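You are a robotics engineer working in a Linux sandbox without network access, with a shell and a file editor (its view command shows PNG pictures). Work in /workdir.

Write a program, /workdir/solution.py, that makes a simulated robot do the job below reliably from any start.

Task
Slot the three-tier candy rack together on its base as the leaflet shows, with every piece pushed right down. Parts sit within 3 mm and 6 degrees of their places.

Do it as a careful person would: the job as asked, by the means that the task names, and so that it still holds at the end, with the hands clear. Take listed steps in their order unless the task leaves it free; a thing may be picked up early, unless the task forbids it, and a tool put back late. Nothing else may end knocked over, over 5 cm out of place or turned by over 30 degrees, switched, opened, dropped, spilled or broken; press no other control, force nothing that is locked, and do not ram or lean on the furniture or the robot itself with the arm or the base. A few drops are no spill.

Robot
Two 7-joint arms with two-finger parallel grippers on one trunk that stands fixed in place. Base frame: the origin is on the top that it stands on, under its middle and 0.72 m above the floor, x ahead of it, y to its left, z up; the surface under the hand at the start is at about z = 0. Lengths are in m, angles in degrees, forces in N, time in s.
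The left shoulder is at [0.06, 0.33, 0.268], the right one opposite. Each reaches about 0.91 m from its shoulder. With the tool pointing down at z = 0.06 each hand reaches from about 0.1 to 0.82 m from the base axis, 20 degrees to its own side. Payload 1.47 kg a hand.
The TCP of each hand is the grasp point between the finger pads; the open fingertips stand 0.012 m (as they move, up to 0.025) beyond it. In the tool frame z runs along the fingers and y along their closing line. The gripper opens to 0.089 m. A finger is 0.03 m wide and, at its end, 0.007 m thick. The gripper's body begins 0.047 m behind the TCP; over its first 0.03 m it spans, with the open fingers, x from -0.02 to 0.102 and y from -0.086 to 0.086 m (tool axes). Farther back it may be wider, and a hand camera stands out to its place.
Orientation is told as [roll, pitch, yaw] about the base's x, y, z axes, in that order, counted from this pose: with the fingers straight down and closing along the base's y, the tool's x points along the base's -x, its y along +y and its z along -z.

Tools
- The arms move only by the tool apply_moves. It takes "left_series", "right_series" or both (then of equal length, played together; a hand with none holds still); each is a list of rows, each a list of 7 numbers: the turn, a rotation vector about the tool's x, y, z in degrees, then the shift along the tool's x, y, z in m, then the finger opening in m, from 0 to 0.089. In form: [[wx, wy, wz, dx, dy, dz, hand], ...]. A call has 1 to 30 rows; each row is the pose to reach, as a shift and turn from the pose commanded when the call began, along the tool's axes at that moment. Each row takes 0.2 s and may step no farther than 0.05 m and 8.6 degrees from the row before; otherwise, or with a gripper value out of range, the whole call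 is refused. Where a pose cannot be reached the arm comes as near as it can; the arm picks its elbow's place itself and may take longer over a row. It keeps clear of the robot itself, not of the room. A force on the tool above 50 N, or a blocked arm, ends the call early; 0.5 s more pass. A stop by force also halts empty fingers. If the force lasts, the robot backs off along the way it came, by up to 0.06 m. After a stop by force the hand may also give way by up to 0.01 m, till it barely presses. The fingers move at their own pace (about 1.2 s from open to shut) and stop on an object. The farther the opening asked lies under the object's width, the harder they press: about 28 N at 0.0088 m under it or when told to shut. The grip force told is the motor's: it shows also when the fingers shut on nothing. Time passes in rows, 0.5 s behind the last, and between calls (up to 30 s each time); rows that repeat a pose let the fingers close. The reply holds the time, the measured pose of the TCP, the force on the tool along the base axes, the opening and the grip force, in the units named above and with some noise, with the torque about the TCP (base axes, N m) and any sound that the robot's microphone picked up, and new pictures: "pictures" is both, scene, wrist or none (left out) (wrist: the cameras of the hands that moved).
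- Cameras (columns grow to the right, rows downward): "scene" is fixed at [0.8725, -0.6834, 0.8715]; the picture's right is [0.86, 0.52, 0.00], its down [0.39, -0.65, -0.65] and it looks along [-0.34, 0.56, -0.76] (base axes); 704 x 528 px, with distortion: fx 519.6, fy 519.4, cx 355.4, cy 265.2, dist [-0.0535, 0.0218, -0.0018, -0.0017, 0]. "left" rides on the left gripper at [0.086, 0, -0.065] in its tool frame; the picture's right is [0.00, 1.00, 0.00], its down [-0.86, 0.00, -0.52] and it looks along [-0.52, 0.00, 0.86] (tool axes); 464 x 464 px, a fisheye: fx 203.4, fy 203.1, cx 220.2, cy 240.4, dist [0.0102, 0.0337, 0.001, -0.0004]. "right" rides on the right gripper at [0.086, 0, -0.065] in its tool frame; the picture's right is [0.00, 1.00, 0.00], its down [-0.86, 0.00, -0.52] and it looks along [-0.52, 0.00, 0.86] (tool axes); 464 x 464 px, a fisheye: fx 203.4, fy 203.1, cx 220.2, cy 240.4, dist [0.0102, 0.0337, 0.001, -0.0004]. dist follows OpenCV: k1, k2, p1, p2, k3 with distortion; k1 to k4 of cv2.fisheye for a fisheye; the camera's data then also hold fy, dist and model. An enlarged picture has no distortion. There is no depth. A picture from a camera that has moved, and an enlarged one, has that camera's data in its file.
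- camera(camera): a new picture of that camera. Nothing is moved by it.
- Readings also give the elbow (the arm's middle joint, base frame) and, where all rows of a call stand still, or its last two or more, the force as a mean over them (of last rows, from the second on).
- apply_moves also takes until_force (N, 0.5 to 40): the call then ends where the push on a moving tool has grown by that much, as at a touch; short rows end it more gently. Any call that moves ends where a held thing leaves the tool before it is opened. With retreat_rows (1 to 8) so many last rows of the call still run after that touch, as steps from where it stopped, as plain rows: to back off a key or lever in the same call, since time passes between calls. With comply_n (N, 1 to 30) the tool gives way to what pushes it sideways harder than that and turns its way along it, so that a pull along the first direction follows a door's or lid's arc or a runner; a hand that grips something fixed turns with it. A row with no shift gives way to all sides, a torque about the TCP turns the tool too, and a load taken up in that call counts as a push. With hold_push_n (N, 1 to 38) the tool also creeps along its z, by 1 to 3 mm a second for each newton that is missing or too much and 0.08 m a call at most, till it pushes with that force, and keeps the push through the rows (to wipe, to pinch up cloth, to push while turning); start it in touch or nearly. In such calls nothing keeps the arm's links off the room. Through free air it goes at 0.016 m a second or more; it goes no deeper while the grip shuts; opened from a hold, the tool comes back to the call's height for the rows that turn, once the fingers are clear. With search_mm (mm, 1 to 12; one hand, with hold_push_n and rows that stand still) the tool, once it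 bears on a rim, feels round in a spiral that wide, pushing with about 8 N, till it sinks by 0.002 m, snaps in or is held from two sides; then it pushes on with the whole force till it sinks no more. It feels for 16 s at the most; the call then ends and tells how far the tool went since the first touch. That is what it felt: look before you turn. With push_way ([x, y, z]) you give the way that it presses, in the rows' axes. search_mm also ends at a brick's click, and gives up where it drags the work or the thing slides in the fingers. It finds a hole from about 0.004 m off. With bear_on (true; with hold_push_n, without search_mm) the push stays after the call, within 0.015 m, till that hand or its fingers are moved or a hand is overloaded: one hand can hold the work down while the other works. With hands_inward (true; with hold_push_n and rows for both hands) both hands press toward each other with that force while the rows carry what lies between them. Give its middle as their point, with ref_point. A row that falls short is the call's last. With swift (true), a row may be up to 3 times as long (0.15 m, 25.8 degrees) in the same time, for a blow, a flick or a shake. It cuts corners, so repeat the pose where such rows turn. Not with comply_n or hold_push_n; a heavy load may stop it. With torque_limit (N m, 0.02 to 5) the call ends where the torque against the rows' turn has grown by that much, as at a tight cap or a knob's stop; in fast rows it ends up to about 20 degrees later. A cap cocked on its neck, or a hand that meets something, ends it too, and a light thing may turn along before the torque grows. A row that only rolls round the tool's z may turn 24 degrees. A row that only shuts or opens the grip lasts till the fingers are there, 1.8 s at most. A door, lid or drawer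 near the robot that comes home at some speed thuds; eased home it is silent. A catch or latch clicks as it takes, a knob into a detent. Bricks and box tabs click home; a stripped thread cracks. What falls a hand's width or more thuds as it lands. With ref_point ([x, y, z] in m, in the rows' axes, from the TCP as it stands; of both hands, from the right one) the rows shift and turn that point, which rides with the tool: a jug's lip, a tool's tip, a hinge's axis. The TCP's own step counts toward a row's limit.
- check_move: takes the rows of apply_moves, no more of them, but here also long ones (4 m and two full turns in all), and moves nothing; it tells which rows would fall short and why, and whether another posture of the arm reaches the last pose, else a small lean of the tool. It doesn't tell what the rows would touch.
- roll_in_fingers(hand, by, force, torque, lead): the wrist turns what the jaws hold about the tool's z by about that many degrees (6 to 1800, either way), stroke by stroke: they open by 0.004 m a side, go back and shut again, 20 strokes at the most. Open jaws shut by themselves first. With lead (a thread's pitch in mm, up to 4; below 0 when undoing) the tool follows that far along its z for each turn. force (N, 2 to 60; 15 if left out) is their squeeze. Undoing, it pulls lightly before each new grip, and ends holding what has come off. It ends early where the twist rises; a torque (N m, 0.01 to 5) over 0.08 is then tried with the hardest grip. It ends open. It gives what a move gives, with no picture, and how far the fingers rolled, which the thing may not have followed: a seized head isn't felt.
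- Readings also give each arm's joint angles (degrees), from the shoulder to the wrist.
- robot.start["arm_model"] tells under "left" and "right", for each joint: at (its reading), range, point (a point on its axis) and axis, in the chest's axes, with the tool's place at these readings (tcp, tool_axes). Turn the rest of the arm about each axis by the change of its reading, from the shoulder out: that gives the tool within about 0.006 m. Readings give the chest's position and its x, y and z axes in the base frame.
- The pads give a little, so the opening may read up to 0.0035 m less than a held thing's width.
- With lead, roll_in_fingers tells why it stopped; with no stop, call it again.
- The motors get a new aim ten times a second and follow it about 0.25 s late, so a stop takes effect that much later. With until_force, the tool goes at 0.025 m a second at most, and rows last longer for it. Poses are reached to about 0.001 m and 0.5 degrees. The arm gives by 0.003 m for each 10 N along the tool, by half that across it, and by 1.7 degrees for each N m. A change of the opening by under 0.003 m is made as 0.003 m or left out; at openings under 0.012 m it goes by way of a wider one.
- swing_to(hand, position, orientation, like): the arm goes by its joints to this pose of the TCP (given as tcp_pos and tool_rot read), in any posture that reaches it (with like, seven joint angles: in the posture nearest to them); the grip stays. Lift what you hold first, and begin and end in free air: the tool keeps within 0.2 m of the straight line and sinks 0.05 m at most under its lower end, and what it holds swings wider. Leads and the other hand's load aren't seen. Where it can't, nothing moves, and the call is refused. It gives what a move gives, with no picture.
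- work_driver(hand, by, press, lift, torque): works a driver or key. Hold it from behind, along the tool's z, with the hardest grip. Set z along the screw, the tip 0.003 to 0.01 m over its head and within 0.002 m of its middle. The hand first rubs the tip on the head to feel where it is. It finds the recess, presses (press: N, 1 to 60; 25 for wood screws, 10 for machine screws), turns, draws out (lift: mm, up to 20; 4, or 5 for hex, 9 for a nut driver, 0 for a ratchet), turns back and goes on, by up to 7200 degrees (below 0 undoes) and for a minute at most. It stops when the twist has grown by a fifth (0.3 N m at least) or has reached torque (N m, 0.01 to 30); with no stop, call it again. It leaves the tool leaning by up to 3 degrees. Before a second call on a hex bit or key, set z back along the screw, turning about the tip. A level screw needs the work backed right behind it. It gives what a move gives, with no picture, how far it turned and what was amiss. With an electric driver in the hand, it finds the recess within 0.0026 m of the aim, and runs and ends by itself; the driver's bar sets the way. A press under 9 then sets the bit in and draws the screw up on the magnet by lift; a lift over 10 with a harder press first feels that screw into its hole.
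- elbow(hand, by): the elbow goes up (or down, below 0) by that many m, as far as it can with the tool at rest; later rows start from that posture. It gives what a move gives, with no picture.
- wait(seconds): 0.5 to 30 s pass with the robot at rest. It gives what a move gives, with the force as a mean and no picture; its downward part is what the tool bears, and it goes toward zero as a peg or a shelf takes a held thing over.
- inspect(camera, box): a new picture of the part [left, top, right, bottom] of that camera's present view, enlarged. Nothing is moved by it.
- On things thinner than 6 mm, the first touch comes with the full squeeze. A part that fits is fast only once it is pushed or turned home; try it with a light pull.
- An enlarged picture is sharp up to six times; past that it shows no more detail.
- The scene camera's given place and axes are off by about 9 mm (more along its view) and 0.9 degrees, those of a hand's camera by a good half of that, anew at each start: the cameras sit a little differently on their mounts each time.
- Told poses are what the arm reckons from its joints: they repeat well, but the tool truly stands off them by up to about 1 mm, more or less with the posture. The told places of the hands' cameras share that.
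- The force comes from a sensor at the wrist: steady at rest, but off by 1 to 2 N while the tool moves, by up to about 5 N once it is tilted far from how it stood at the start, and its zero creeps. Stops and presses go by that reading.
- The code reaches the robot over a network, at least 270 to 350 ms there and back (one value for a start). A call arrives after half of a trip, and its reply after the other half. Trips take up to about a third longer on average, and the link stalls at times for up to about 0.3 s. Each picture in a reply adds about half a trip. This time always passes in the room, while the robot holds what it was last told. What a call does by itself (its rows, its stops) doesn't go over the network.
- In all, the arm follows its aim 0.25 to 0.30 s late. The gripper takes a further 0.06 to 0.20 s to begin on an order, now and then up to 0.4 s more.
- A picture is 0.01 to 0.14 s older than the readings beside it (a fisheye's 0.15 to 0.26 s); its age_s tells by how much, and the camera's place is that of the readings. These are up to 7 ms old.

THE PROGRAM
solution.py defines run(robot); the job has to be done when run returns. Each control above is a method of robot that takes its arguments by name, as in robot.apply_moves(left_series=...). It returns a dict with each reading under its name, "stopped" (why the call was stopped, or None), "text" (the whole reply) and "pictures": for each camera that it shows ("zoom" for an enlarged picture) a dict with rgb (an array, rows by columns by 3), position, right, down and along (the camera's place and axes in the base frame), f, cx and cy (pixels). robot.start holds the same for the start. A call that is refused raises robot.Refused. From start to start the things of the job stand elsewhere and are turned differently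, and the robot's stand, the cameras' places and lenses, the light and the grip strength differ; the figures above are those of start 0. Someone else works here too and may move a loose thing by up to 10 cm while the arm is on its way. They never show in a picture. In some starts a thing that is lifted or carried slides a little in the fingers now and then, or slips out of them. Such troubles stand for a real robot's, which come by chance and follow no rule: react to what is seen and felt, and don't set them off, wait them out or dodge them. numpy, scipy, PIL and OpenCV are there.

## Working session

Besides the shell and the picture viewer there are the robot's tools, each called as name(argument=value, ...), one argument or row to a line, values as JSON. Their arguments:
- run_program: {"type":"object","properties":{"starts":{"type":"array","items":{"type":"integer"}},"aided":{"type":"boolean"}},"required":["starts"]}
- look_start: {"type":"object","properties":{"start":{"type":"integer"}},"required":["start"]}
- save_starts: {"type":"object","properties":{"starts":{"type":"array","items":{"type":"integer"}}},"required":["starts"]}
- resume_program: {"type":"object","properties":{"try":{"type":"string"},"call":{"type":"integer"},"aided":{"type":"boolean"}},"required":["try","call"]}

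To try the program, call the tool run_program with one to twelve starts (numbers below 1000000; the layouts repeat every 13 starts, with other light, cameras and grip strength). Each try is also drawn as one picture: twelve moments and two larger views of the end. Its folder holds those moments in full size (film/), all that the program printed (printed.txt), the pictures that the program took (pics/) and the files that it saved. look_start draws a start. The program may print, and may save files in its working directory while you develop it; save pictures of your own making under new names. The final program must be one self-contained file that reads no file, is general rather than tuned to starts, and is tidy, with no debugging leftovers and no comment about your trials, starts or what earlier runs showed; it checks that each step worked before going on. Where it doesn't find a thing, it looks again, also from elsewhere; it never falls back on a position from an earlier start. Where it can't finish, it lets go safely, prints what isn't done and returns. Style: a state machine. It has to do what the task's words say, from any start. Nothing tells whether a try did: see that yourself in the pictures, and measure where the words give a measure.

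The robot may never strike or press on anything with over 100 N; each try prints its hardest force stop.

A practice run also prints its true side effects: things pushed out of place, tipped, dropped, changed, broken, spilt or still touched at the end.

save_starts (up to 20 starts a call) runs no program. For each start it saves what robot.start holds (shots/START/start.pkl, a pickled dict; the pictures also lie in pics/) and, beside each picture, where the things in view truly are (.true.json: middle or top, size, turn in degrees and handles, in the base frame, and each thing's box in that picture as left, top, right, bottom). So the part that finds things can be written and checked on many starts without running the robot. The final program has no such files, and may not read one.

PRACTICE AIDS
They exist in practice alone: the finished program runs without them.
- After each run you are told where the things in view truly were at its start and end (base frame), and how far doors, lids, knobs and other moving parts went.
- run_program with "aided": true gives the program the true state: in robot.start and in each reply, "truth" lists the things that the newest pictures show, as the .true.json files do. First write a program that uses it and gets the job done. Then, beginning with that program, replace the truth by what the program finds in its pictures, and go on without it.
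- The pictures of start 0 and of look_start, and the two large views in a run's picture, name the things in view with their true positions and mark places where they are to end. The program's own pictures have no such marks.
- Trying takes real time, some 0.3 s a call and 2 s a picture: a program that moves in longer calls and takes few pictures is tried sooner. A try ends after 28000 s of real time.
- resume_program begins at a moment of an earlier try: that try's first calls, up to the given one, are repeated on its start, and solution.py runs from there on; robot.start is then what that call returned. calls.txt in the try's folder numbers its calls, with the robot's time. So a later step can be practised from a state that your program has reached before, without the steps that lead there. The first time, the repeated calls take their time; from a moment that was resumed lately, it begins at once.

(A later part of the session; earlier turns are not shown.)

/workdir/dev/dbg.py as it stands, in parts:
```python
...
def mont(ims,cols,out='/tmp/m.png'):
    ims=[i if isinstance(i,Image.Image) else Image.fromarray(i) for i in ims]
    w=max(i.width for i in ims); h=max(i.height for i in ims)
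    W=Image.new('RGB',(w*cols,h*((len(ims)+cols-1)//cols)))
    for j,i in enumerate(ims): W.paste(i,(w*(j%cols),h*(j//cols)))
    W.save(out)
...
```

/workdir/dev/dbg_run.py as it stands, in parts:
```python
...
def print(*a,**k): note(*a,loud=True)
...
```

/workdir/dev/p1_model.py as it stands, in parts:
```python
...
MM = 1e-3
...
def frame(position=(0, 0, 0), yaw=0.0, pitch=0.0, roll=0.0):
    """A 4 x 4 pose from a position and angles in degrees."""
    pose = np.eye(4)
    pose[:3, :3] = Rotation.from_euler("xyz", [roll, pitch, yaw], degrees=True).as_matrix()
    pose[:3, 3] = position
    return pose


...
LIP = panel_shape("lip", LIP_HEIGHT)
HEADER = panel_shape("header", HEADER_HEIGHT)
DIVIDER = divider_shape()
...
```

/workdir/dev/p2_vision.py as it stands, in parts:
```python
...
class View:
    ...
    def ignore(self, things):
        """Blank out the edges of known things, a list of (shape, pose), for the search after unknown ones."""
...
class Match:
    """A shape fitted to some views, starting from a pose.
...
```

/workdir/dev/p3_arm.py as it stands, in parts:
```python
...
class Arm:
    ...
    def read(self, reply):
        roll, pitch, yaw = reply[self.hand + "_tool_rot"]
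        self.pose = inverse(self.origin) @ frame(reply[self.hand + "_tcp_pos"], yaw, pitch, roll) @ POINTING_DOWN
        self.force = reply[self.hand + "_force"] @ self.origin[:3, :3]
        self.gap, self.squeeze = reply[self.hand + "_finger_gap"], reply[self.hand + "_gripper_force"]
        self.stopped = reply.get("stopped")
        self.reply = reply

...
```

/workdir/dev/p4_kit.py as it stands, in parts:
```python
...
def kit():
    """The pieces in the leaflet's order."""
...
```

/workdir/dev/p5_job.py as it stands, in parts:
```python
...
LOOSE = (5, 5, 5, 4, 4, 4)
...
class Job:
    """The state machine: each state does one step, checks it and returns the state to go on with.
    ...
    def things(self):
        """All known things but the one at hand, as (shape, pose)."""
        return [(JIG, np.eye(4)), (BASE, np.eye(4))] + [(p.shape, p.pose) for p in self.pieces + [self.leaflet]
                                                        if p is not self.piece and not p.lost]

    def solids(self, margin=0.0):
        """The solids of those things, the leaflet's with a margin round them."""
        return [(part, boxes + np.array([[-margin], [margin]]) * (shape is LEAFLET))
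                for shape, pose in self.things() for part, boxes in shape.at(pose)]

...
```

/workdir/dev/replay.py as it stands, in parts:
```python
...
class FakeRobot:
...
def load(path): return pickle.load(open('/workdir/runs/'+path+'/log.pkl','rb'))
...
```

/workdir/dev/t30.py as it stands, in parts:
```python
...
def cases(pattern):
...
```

```bash
cd /workdir/runs/022_start43 && grep -n -B12 -A6 "shelf 1: it does not" notes.txt | cut -c1-200 | head -40; cd ../022_start44; awk '/choose lip 3/{f=1} f' notes.txt | grep -v "match " | sed -n 1,75p | cut -c1-200
```

```text
303-430 insert divider 5 1131.4 at [ 0.3 -1.   0.2 -0.2 -0.   0.1] F [-0.3  1.   0.8] true-est [-0.3 -0.  -0.2] tilt 0 cpu 0.0
304-      match divider [-0.6  0.  -0.6  0.4  0.2  0.1] err [0.1 0.2 0.1 0.4 0.2 0.2] sup 0.93 slots 0.00 seen 0.39
305-      match divider [ -0.6  -0.  -12.6   0.4   0.1   0. ] err [0.1 0.2 0.1 0.4 0.3 0.2] sup 0.91 slots 0.00 seen 0.39
306-434 release divider 5 1134.8  true-est [-0. -1.  0.] tilt 0 cpu 0.2
307-437 choose divider 5 1134.8  cpu 0.0
308-      match side [-0.3  0.1 -0.2 -0.   0.1 -0. ] err [0.1 0.3 0.1 0.2 0.1 0.1] sup 0.76 slots 0.00 seen 0.24
309-      match side [ -0.3   0.1 -12.2  -0.    0.1  -0. ] err [0.1 0.3 0.1 0.2 0.1 0.1] sup 0.76 slots 0.00 seen 0.24
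310-      match side [ 0.3 -0.9  0.5 -0.1 -0.1 -0.3] err [0.1 0.1 0.1 0.1 0.1 0. ] sup 0.78 slots 0.00 seen 0.32
311-      match side [  0.3  -0.9 -11.5  -0.1  -0.2  -0.3] err [0.1 0.1 0.1 0.1 0.1 0. ] sup 0.78 slots 0.00 seen 0.32
312-      match two-slot shelf [-1.   0.7  0.1 -2.7  0.  -0.1] err [0.1 0.1 0.1 0.3 0.  0. ] sup 0.79 slots 0.64 seen 0.71
313-      match two-slot shelf [ -1.    0.8 -11.9  -3.    0.   -0.1] err [0.1 0.1 0.1 0.3 0.  0. ] sup 0.78 slots 0.63 seen 0.71
314-437 inspect  1154.5  cpu 1.8
315:shelf 1: it does not sit in its place
316-450 recover shelf 1 1158.5  cpu 0.0
317-451 choose shelf 1 1158.5  cpu 0.0
318-451 find shelf 1 1158.5 r [61.3 -1.  59.1] [-3.  0. 90.] loose true-est [0.5 0.  0.4] tilt 0 cpu 1.4
319-shelf 1: no hand can get at it
320-451 recover shelf 1 1161.7  cpu 0.0
321-452 choose shelf 1 1161.7  cpu 0.0
397 choose lip 3 975.7  cpu 0.0
397 find header 982.1 r [ -25.8 -300.2  -15.4] [ 0.  0. 90.]  true-est [-0.8 -0.2  0.4] tilt 0 grip 3 w6 direct cpu 0.1
400 approach header 984.4 r [ -25.6 -300.2  -15.3] [ 0.  0. 90.]  true-est [-1.  -0.1  0.3] tilt 0 grip 3 w6 direct cpu 0.0
401 grasp header 989.9 at [-299.8  -67.5  -90.7   -0.1   -0.    -0.4] F [-0.5  0.6  0.4] true-est [-1.  -0.5  0.3] tilt 0 cpu 0.0
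403 lift header 994.2 at [-299.5  -66.9   59.7   -0.1   -0.    -0.5] F [-0.4  0.8 -0.6] true-est [-1.1 -0.1  0.9] tilt 0 cpu 0.0
   DROP 406 transport header tool at [-95.4  -0.6 261.5]
405 transport header 999.3 at [-0.1  2.6 78.4  0.1 -0.1 -0.1] F [-0.2  0.6  0.5] true-est [ 13.1 -54.8 -44.8] tilt 0 cpu 0.1
header: it slipped out of the fingers
407 recover header 1001.2  cpu 0.0
408 choose header 1001.2  cpu 0.0
408 find header 1001.2 r [-95.6  -0.1 153.8] [ 0. -0. 90.] LOST true-est [ 13.1 -54.8 -44.8] tilt 0 grip 3 w6 direct cpu 0.0
408 search header 1083.9 r [-82.  -55.9 221. ] [180.  -0. -90.] loose true-est [-0.4  0.9 -0. ] tilt 0 cpu 33.9
452 choose header 1083.9  cpu 0.0
452 find header 1102.5 l [-82.1 -56.  220.9] [180.   0. -90.] loose true-est [-0.3  0.9  0.1] tilt 0 grip 32 w6 INDIRECT cpu 0.4
456 approach header 1105.7 l [-82.8 -55.6 220.5] [-180.   -0.  -90.] loose true-est [0.1 0.7 0.5] tilt 0 grip 32 w6 INDIRECT cpu 0.3
458 grasp header 1112.3 at [ -55.6  -10.2  145.1    0.  -179.8    0.5] F [-0.6 -0.4  0.1] true-est [-0.   0.7  0.5] tilt 0 cpu 0.0
460 lift header 1116.6 at [-56.4 -10.1 295.2   0.2 179.9  -0. ] F [-0.4  0.  -1.1] true-est [-1.   1.3  0.4] tilt 0 cpu 0.0
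   REFUSED swing_to hand_over header it found no way there; nothing moved
462 hand_over header 1128.0 r [-104.5  -38.1  338.6] [ -90.    6. -134.] loose true-est [ 1.  -1.2  0.4] tilt 90 grip 2 w6 direct cpu 1.3
467 approach header 1131.0 r [-103.8  -36.9  338.7] [ -90.    6. -135.] loose true-est [ 0.5 -2.2  0.4] tilt 90 grip 2 w6 direct cpu 0.1
469 grasp header 1146.5 at [ 36.9 -10.8 263.7 -82.7  39.4 -29.7] F [-0.6  1.2  0.7] true-est [ 0.5 -2.2 -0.9] tilt 90 cpu 0.0
      measure 477 slip [-0.5  0.4 -3.2  0.1  0.1  0.2] drift [-0.1  0.4 -0.6 -0.   0.1 -0. ] q 0.71
475 transport header 1151.2 at [  0.6  -1.4 158.   -0.1   0.3  -0.4] F [-0.2  0.6 -1. ] true-est [-0.9 -0.4 -1.4] tilt 180 cpu 1.9
      measure 480 slip [-0.5  1.  -4.1  0.1  0.1  0.3] drift [ 0.2  0.1  0.3 -0.   0.  -0. ] q 0.75
478 align header 1157.9 at [-0.1 -1.2 43.9  0.2 -0.   0.2] F [-0.2  0.6 -1.1] true-est [-1.4 -0.7 -2.3] tilt 180 cpu 1.8
481 insert header 1162.5 at [-1.1 -0.6 36.5  0.3  0.4  0.2] F [ 1.4  0.3 -1.5] true-est [-1.2 -0.6 -1.9] tilt 178 cpu 0.0
header: it meets the rack on its way down
482 recover header 1164.3 at [-0.1 -1.1 37.4  0.5  0.1  0.2] F [ 1.8  1.  -1. ] true-est [-1.3 -0.6 -1.8] tilt 179 cpu 0.0
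483 lift header 1166.9 at [ 0.3 -2.  73.8  0.   0.1 -0.2] F [-0.2  0.6 -1.1] true-est [-0.9 -0.3 -1.2] tilt 179 cpu 0.0
      measure 485 slip [-1.   1.  -3.6  0.   1.4  0.2] drift [ 0.3  0.1 -0.3  0.  -0.  -0. ] q 0.74
484 transport header 1168.8 at [-1.7 -2.7 73.4 -0.5  1.1 -0.2] F [-0.4  0.6 -1.1] true-est [-2.1 -1.1 -1.8] tilt 179 cpu 3.1
      measure 488 slip [-0.8  1.1 -4.9  0.2  1.4  0.2] drift [ 0.2  0.   0.5 -0.1 -0.  -0. ] q 0.73
486 align header 1176.1 at [ 0.1 -2.7 44.3 -0.4 -0.3 -0.2] F [-0.3  0.8 -1. ] true-est [-1.3 -1.5 -1.7] tilt 179 cpu 1.9
489 insert header 1180.4 at [-0.2 -3.2 39.1 -0.4  0.1 -0.2] F [-0.1  0.7 -0.1] true-est [-0.8 -1.4 -2.5] tilt 180 cpu 0.0
header: it meets the rack on its way down
490 recover header 1182.3 at [-0.3 -3.2 39.1 -0.4  0.1 -0.2] F [-0.3  0.4 -0.1] true-est [-0.9 -1.4 -2.5] tilt 180 cpu 0.0
491 lift header 1184.8 at [-0.  -3.  74.8 -0.4  0.1 -0.2] F [-0.1  0.7 -1.1] true-est [-1.1 -1.2 -2.2] tilt 180 cpu 0.0
      measure 493 slip [-1.1  1.1 -3.8  0.1  1.3  0.2] drift [ 0.2  0.2 -0.2 -0.1 -0.  -0. ] q 0.73
492 transport header 1186.8 at [ 0.3 -1.6 74.6 -0.1 -0.3 -0.2] F [-0.2  0.6 -1. ] true-est [-1.4 -0.5 -2. ] tilt 180 cpu 2.2
      measure 496 slip [-0.9  1.1 -4.4  0.2  1.3  0.2] drift [ 0.1  0.1  0.2 -0.1 -0.  -0. ] q 0.74
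494 align header 1193.2 at [ 0.6 -2.  43.8 -0.1 -0.2 -0.2] F [-0.3  0.7 -0.9] true-est [-1.7 -0.9 -2.2] tilt 180 cpu 1.8
497 insert header 1197.5 at [ 0.1 -0.8 37.5  0.2 -0.3 -0.6] F [ 0.5  0.6 -1. ] true-est [-1.2 -1.5 -1.9] tilt 179 cpu 0.0
header: it meets the rack on its way down
498 recover header 1199.4 at [ 0.3 -1.  37.4  0.2 -0.1 -0.5] F [ 1.9  0.8 -1.8] true-est [-1.7 -1.8 -1.8] tilt 179 cpu 0.0
499 lift header 1201.9 at [ 0.4 -2.  73.7 -0.2 -0.  -0.1] F [-0.3  0.7 -1. ] true-est [-1.1 -1.6 -2.1] tilt 179 cpu 0.0
      measure 501 slip [-1.2  1.  -4.   0.1  0.7  0.3] drift [ 0.3  0.1  0.1 -0.1 -0.1 -0. ] q 0.72
500 transport header 1203.9 at [ 2.  -2.  72.9 -0.1 -0.8  0.4] F [-0.4  0.8 -1.1] true-est [-0.9 -0.7 -1.3] tilt 179 cpu 1.9
      measure 504 slip [-1.4  0.4 -3.8  0.1  0.6  0.2] drift [ 0.2  0.2  0.2 -0.1 -0.1 -0. ] q 0.72
502 align header 1210.0 at [ 0.5 -2.9 43.  -0.2 -0.1  0.4] F [-0.5  0.8 -1. ] true-est [-0.9 -0.9 -1.4] tilt 180 cpu 1.8
505 insert header 1214.4 at [-0.1 -2.6 37.9 -0.2 -0.1  0.4] F [-0.3  0.7 -1.1] true-est [-1.2 -0.  -1.3] tilt 180 cpu 0.0
header: it meets the rack on its way down
506 recover header 1216.3 at [-0.2 -2.6 38.  -0.2 -0.1  0.4] F [-0.4  0.7 -1.1] true-est [-1.2 -0.2 -1.4] tilt 180 cpu 0.0
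507 lift header 1218.8 at [ 0.2 -2.5 74.3 -0.2 -0.1  0.4] F [-0.4  0.8 -1. ] true-est [-0.5 -0.5 -1.7] tilt 180 cpu 0.0
      measure 509 slip [-1.1  1.  -3.9  0.2  0.9  0.2] drift [ 0.5  0.  -0.2 -0.1 -0.1 -0. ] q 0.74
508 transport header 1220.7 at [-1.  -2.1 74.4 -0.2  0.2  0.4] F [-0.4  0.8 -1.1] true-est [-1.  -1.4 -1.8] tilt 180 cpu 2.0
      measure 512 slip [-1.   1.1 -4.3  0.1  1.   0.3] drift [ 0.2  0.1 -0.4 -0.  -0.1  0. ] q 0.71
510 align header 1227.2 at [ 0.  -2.2 43.8 -0.3  0.3  0.3] F [-0.4  0.5 -0.8] true-est [-1.7 -1.  -2.2] tilt 180 cpu 1.8
513 insert header 1231.6 at [-1.  -2.5 38.1 -0.4  0.5  0.6] F [-0.5  0.6 -0.6] true-est [-1.5 -0.4 -2.5] tilt 180 cpu 0.0
header: it meets the rack on its way down
514 recover header 1233.5 at [-1.1 -2.  38.3 -0.1  0.4  0.2] F [-0.7  0.6  0.6] true-est [-1.7 -0.6 -1.7] tilt 180 cpu 0.0
515 lift header 1236.0 at [ 0.4 -2.2 74.1 -0.4 -0.   0.1] F [-0.4  0.6 -1. ] true-est [-1.8 -0.9 -2.5] tilt 180 cpu 0.0
      measure 517 slip [-1.   1.1 -3.5  0.1  1.   0.2] drift [ 0.3 -0.  -0.6 -0.1 -0.   0. ] q 0.74
516 transport header 1238.0 at [ 0.9 -1.6 73.5  0.  -0.4  0.2] F [-0.4  0.6 -1. ] true-est [-1.2 -1.5 -1.9] tilt 179 cpu 1.9
      measure 520 slip [-1.3  0.5 -3.6  0.1  0.9  0.2] drift [ 0.1  0.3 -0.2 -0.  -0.  -0. ] q 0.73
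518 align header 1244.4 at [ 1.5 -2.3 42.9  0.1 -0.5  0.2] F [-0.4  0.4 -0.7] true-est [-0.5 -0.9 -1.3] tilt 179 cpu 1.9
521 insert header 1248.7 at [ 0.3 -2.5 37.5 -0.1  0.   0.4] F [ 0.1  0.5 -0.3] true-est [-0.5 -0.3 -1.9] tilt 180 cpu 0.0
header: it meets the rack on its way down
522 recover header 1250.7 at [ 1.1 -2.8 37.9 -0.3 -0.4  0.2] F [-0.9  0.5  0.6] true-est [-1.2 -0.6 -1.3] tilt 180 cpu 0.0
523 lift header 1253.2 at [ 1.5 -2.6 73.3 -0.2 -0.5  0.1] F [-0.5  0.6 -0.9] true-est [-1.2 -0.2 -1.7] tilt 180 cpu 0.0
      measure 525 slip [-1.5  0.5 -3.5  0.2  1.3  0.2] drift [ 0.2  0.1 -0.  -0.1 -0.  -0. ] q 0.69
524 transport header 1255.2 at [ 0.2 -1.9 72.8  0.1  0.4 -0.4] F [-0.4  0.6 -1. ] true-est [-0.9 -0.1 -1.2] tilt 180 cpu 1.9
      measure 528 slip [-1.3  0.5 -3.7  0.1  1.3  0.2] drift [ 0.5  0.1 -0.1 -0.  -0.  -0. ] q 0.68
526 align header 1261.5 at [-0.2 -1.8 42.9  0.1  0.4 -0.4] F [-0.6  0.6 -0.7] true-est [-0.9 -0.3 -1.3] tilt 180 cpu 2.3
      measure 533 slip [-1.7  1.  -3.   0.   1.4  0.3] drift [-0.1 -0.3 -0.2 -0.1 -0.1 -0.1] q 0.70
529 insert header 1292.1 at [-3.7  0.6 12.9  0.5  0.7  0.3] F [ 0.4 -0.6  6.8] true-est [-0.9 -0.1 -0.3] tilt 180 cpu 2.4
```

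```bash
cd /workdir/runs; for s in 45 49 50 46; do echo == $s; grep -v "match " 022_start$s/notes.txt | grep -n -B7 -A4 -m1 -E "no hand can|REFUSED" | cut -c1-210; done
```

```text
== 45
154-divider 2: it slipped out of the fingers
155-307 recover divider 2 745.2  cpu 0.0
156-308 choose divider 2 745.2  cpu 0.0
157-308 find divider 2 745.2 l [ 43.9  57.6 160.1] [-0.  0.  0.] LOST true-est [  16.4  -90.  -101.1] tilt 0 grip 7 w6 direct cpu 0.0
158-308 search divider 2 775.3 l [-25.7 148.8 -10. ] [ 94.  -1. 180.] loose true-est [-0.2  0.7 -1.3] tilt 90 cpu 16.6
159-325 choose divider 2 775.3  cpu 0.0
160-325 find divider 2 789.1 l [-25.1 148.9 -10.4] [ 91.   0. 180.] loose true-est [-0.8  0.6 -1.5] tilt 90 grip 71 w52 INDIRECT cpu 0.9
161:divider 2: no hand can get at it
162-328 recover divider 2 792.1  cpu 0.0
163-329 choose divider 2 792.1  cpu 0.0
164-329 find divider 2 792.1 l [-25.1 148.9 -10.4] [ 91.   0. 180.] loose true-est [-0.8  0.6 -1.5] tilt 90 grip 71 w52 INDIRECT cpu 0.3
165-divider 2: no hand can get at it
== 49
105-lip 3: it slipped out of the fingers
106-208 recover lip 3 564.6  cpu 0.0
107-209 choose lip 3 564.6  cpu 0.0
108-209 find lip 3 564.6 r [   7.9 -199.6  154.2] [ 0. -0. 90.] LOST true-est [  -5.9 -101.4 -148.7] tilt 43 grip 2 w6 direct cpu 0.0
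109-209 search lip 3 592.3 r [  27.7 -301.7   15.5] [ 43.  -0. -90.] loose true-est [-0.3  0.6 -0.1] tilt 43 cpu 16.4
110-226 choose lip 3 592.3  cpu 0.0
111-226 find lip 3 592.3 r [  27.7 -301.7   15.5] [ 43.  -0. -90.] loose true-est [-0.3  0.6 -0.1] tilt 43 grip 2 w6 direct cpu 0.3
112:lip 3: no hand can get at it
113-226 recover lip 3 606.6  cpu 0.0
114-227 choose lip 3 606.6  cpu 0.0
115-227 find lip 3 606.6 r [  27.7 -301.7   15.5] [ 43.  -0. -90.] loose true-est [-0.3  0.6 -0.1] tilt 43 grip 2 w6 INDIRECT cpu 0.3
116-lip 3: no hand can get at it
== 50
138-288 transport header 726.4 at [-66.8 -13.6  78.   -0.    0.2  -0.1] F [0.1 1.  0.2] true-est [  24.6 -123.4  -95.4] tilt 49 cpu 0.1
139-header: it slipped out of the fingers
140-290 recover header 728.2  cpu 0.0
141-291 choose header 728.2  cpu 0.0
142-291 find header 728.2 r [-79.6 -66.6 153.6] [-0.  0. 90.] LOST true-est [  24.8 -123.6  -95.6] tilt 49 grip 3 w6 direct cpu 0.0
143-291 search header 755.4 l [ -53.6 -147.5   78.2] [ -2. -49.  90.] loose true-est [ 0.1 -0.4 -1.1] tilt 49 cpu 15.3
144-309 choose header 755.4  cpu 0.0
145:   REFUSED swing_to find header it found no way there; nothing moved
146-   TEXT 309 find header left hand out of reach, approached as far as the arm can: row 9 (row 9: the arm would meet the other arm; short by 0.01 m and 3.0 degrees)
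147-309 find header 770.2 l [ -53.6 -147.5   78.2] [ -2. -49.  90.] loose true-est [ 0.1 -0.4 -1.1] tilt 49 grip 3 w6 direct cpu 0.2
148-header: the left arm cannot follow its path
149-310 recover header 772.0  cpu 0.0
== 46
141-306 recover header 775.1  cpu 0.0
142-307 choose header 775.1  cpu 0.0
143-   TEXT 309 find header right hand out of reach, approached as far as the arm can: row 1 (row 1: the arm would meet the other arm; short by 0.029 m and 0.0 degrees)
144-307 find header 782.0 r [-69.5   2.6 150.3] [117.   0.  90.] loose true-est [-0.5  0.4 -0.6] tilt 117 grip 33 w6 INDIRECT cpu 0.1
145-header: the right arm cannot follow its path
146-310 recover header 784.0  cpu 0.0
147-311 choose header 784.0  cpu 0.0
148:   REFUSED swing_to find header it found no way there; nothing moved
149-   TEXT 312 find header right hand out of reach, approached as far as the arm can: row 21 (row 21: the arm would meet the other arm; short by 0.001 m and 3.0 degrees)
150-311 find header 791.6 r [-69.5   2.6 150.3] [117.   0.  90.] loose true-est [-0.5  0.4 -0.6] tilt 117 grip 22 w6 INDIRECT cpu 0.1
151-header: the right arm cannot follow its path
152-313 recover header 793.5  cpu 0.0
```

```bash
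cd /workdir/dev; cat > t40.py <<'E'
exec(open('replay.py').read())
ims=[]
for run,name in (('022_start45','divider 2'),('022_start49','lip 3'),('022_start50','header')):
    log,states,ms=load(run)
    st=[s for s in states if s['name']=='search' and (kit()[s['piece']].name==name)][-1]
    ns=[n for n in range(st['n0'],st['n1']) if log[n][0]=='inspect' and log[n][2]['camera']!='scene']
    for n in ns[:3]: ims.append(Image.fromarray(log[n][3]['pictures']['zoom']['rgb']).resize((440,440)))
mont(ims,3)
E
python t40.py
```

```text
(no output)
```

View /tmp/m.png

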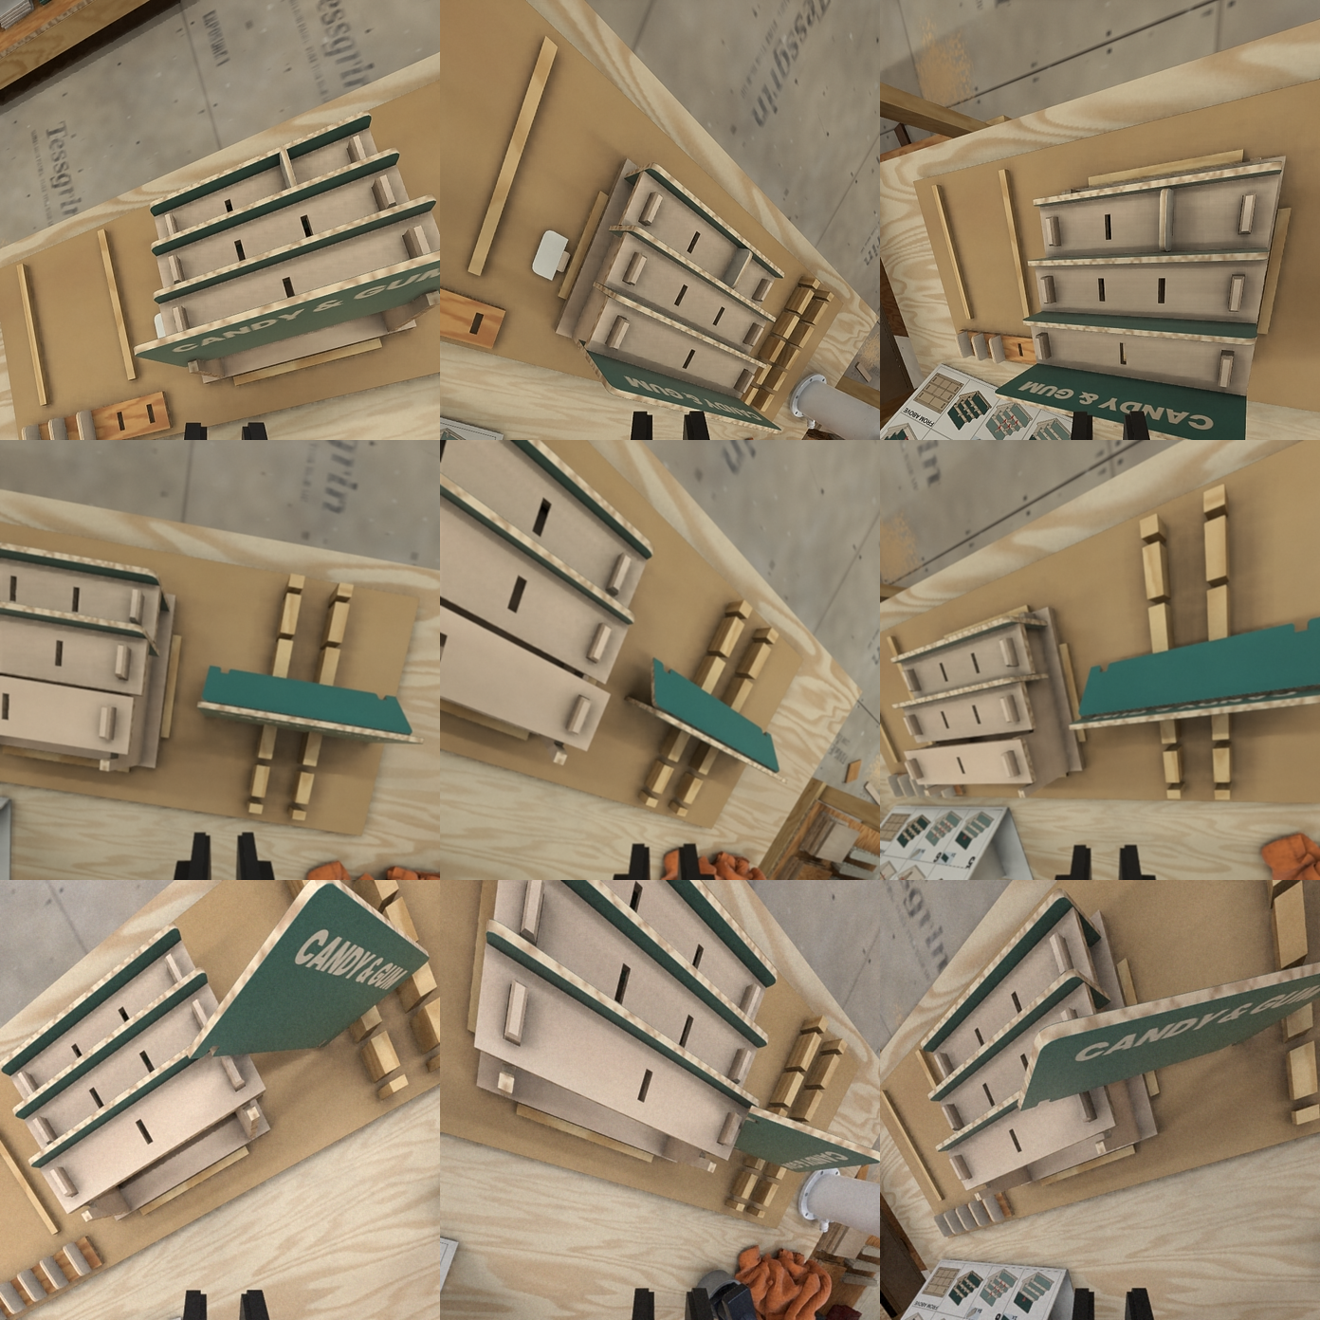

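```bash
cd /workdir/runs; grep -v "match " 022_start50/notes.txt | sed -n 149,185p | cut -c1-170 | grep -v -E "choose|recover"; cd ../dev; python - <<'E'
exec(open('replay.py').read())
log,states,ms=load('022_start50')
job=Job(FakeRobot(log[0][3]))
for a in job.arms:
    print(a.hand,a.chain.points.round(3).tolist(),a.chain.zero)
print(log[0][3]['arm_model']['left']['range'])
E
```

```text
   REFUSED swing_to find header it found no way there; nothing moved
   TEXT 311 find header left hand out of reach, approached as far as the arm can: row 1 (row 1: the arm would meet the other arm; short by 0.002 m and 4.0 degrees)
311 find header 773.7 l [ -53.6 -147.5   78.2] [ -2. -49.  90.] loose true-est [ 0.1 -0.4 -1.1] tilt 49 grip 2 w6 direct cpu 0.3
header: the left arm cannot follow its path
   REFUSED swing_to find header it found no way there; nothing moved
   TEXT 313 find header left hand out of reach, approached as far as the arm can: row 1 (row 1: the arm would meet the other arm; short by 0.002 m and 6.0 degrees)
313 find header 777.6 l [ -53.6 -147.5   78.2] [ -2. -49.  90.] loose true-est [ 0.1 -0.4 -1.1] tilt 49 grip 14 w6 direct cpu 0.5
header: the left arm cannot follow its path
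   REFUSED swing_to find header it found no way there; nothing moved
   TEXT 315 find header left hand out of reach, approached as far as the arm can: row 1 (row 1: the arm would meet the other arm; short by 0.015 m and 8.0 degrees)
315 find header 781.5 l [ -53.6 -147.5   78.2] [ -2. -49.  90.] loose true-est [ 0.1 -0.4 -1.1] tilt 49 grip 15 w6 direct cpu 0.5
header: the left arm cannot follow its path
   REFUSED swing_to find header it found no way there; nothing moved
   TEXT 317 find header left hand out of reach, approached as far as the arm can: row 1 (row 1: the arm would meet the other arm; short by 0.005 m and 8.0 degrees)
317 find header 785.3 l [ -53.6 -147.5   78.2] [ -2. -49.  90.] loose true-est [ 0.1 -0.4 -1.1] tilt 49 grip 8 w6 direct cpu 0.5
header: the left arm cannot follow its path
   REFUSED swing_to find header it found no way there; nothing moved
   TEXT 319 find header left hand out of reach, approached as far as the arm can: row 7 (row 7: the arm would meet the other arm; short by 0.002 m and 4.0 degrees)
319 find header 790.5 l [ -53.6 -147.5   78.2] [ -2. -49.  90.] loose true-est [ 0.1 -0.4 -1.1] tilt 49 grip 4 w6 direct cpu 0.4
header: the left arm cannot follow its path
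   REFUSED swing_to find header it found no way there; nothing moved
   TEXT 321 find header left hand out of reach, approached as far as the arm can: row 1 (row 1: the arm would meet the other arm; short by 0.005 m and 7.0 degrees)
321 find header 794.1 l [ -53.6 -147.5   78.2] [ -2. -49.  90.] loose true-est [ 0.1 -0.4 -1.1] tilt 49 grip 5 w6 direct cpu 0.4
header: the left arm cannot follow its path
right [[0.06, -0.33, 0.268], [0.06, -0.33, 0.268], [0.013, -0.372, 0.554], [0.053, -0.34, 0.566], [0.326, -0.121, 0.53], [0.326, -0.121, 0.53], [0.385, -0.073, 0.432]] [  41.62  -12.35   -3.01  120.97   -0.67   71.37 -141.04]
left [[0.06, 0.33, 0.268], [0.06, 0.33, 0.268], [-0.079, 0.421, 0.509], [-0.036, 0.412, 0.538], [0.296, 0.307, 0.585], [0.296, 0.307, 0.585], [0.367, 0.282, 0.488]] [  33.2   -34.6   -17.34  128.31   -9.83   85.2  -160.21]
[[-175.0, 175.0], [-116.0, 118.0], [-175.0, 175.0], [-3.0, 181.0], [-175.0, 175.0], [-95.0, 178.0], [-175.0, 175.0]]
```

```bash
cd /workdir/dev; cat > t41.py <<'E'
exec(open('t30.py').read().split("if __name__")[0])
for run,st,job,views,t in cases(sys.argv[1]):
    p=job.piece
    if p.shape not in (LIP,HEADER,DIVIDER) or st['lost'][st['piece']]: continue
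    for v in views: v.ignore(job.things())
    pose=st['poses'][st['piece']]; h={LIP:75,HEADER:112,DIVIDER:26.3}[p.shape]
    ms=[Match(views,p.shape,pose@f,LOOSE,job.solids()) for f in (np.eye(4),frame((0,0,h*MM),roll=180))]
    print(run[4:],p.name,'true tilt',t and t[1]['tilt'],[('tilt %.0f ev %.2f sup %.3f'%(np.degrees(np.arccos(m.pose[2,2])),m.evidence,m.support)) for m in ms])
E
python t41.py '02[012]_*' 2>&1 | tail -50
```

```text
start31 header true tilt 0 ['tilt 0 ev 1.25 sup 0.954', 'tilt 180 ev 0.59 sup 0.794']
start32 lip 2 true tilt 0 ['tilt 0 ev 1.32 sup 0.962', 'tilt 180 ev 0.71 sup 0.812']
start48 header true tilt 0 ['tilt 0 ev 1.15 sup 0.919', 'tilt 180 ev 0.51 sup 0.767']
start48 divider 4 true tilt 0 ['tilt 0 ev 0.45 sup 0.727', 'tilt 179 ev -0.45 sup 0.591']
start73 divider 5 true tilt 90 ['tilt 91 ev 0.96 sup 0.848', 'tilt 89 ev -0.55 sup 0.591']
start39 lip 3 true tilt 0 ['tilt 0 ev 1.11 sup 0.946', 'tilt 179 ev 0.60 sup 0.768']
start40 divider 2 true tilt 18 ['tilt 17 ev 0.38 sup 0.795', 'tilt 163 ev 0.17 sup 0.721']
start40 divider 3 true tilt 0 ['tilt 0 ev 0.78 sup 0.835', 'tilt 179 ev -0.13 sup 0.663']
start41 divider 1 true tilt 14 ['tilt 12 ev 0.19 sup 0.729', 'tilt 169 ev -0.05 sup 0.682']
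start42 lip 3 true tilt 23 ['tilt 23 ev 0.81 sup 0.880', 'tilt 157 ev 0.40 sup 0.755']
start43 lip 3 true tilt 9 ['tilt 9 ev 0.97 sup 0.916', 'tilt 171 ev 0.21 sup 0.754']
start44 lip 1 true tilt 107 ['tilt 108 ev 1.29 sup 0.842', 'tilt 72 ev 0.33 sup 0.716']
start44 lip 2 true tilt 48 ['tilt 48 ev 0.79 sup 0.903', 'tilt 132 ev 0.20 sup 0.748']
start44 header true tilt 0 ['tilt 180 ev 0.29 sup 0.734', 'tilt 0 ev 0.52 sup 0.821']
start45 lip 1 true tilt 7 ['tilt 7 ev 1.49 sup 0.962', 'tilt 173 ev 1.04 sup 0.843']
start45 divider 2 true tilt 90 ['tilt 92 ev 0.76 sup 0.844', 'tilt 85 ev -0.44 sup 0.568']
start46 lip 3 true tilt 28 ['tilt 28 ev 1.28 sup 0.963', 'tilt 152 ev 0.60 sup 0.804']
start46 header true tilt 117 ['tilt 117 ev 0.45 sup 0.767', 'tilt 63 ev 0.12 sup 0.675']
start46 divider 1 true tilt 0 ['tilt 0 ev 1.03 sup 0.931', 'tilt 179 ev 0.12 sup 0.708']
start49 lip 2 true tilt 4 ['tilt 4 ev 1.11 sup 0.956', 'tilt 176 ev 0.39 sup 0.787']
start49 lip 3 true tilt 43 ['tilt 42 ev 1.40 sup 0.944', 'tilt 137 ev 0.67 sup 0.778']
start50 lip 3 true tilt 8 ['tilt 8 ev 0.58 sup 0.881', 'tilt 172 ev 0.23 sup 0.759']
start50 header true tilt 49 ['tilt 49 ev 0.71 sup 0.887', 'tilt 131 ev 0.41 sup 0.777']
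```

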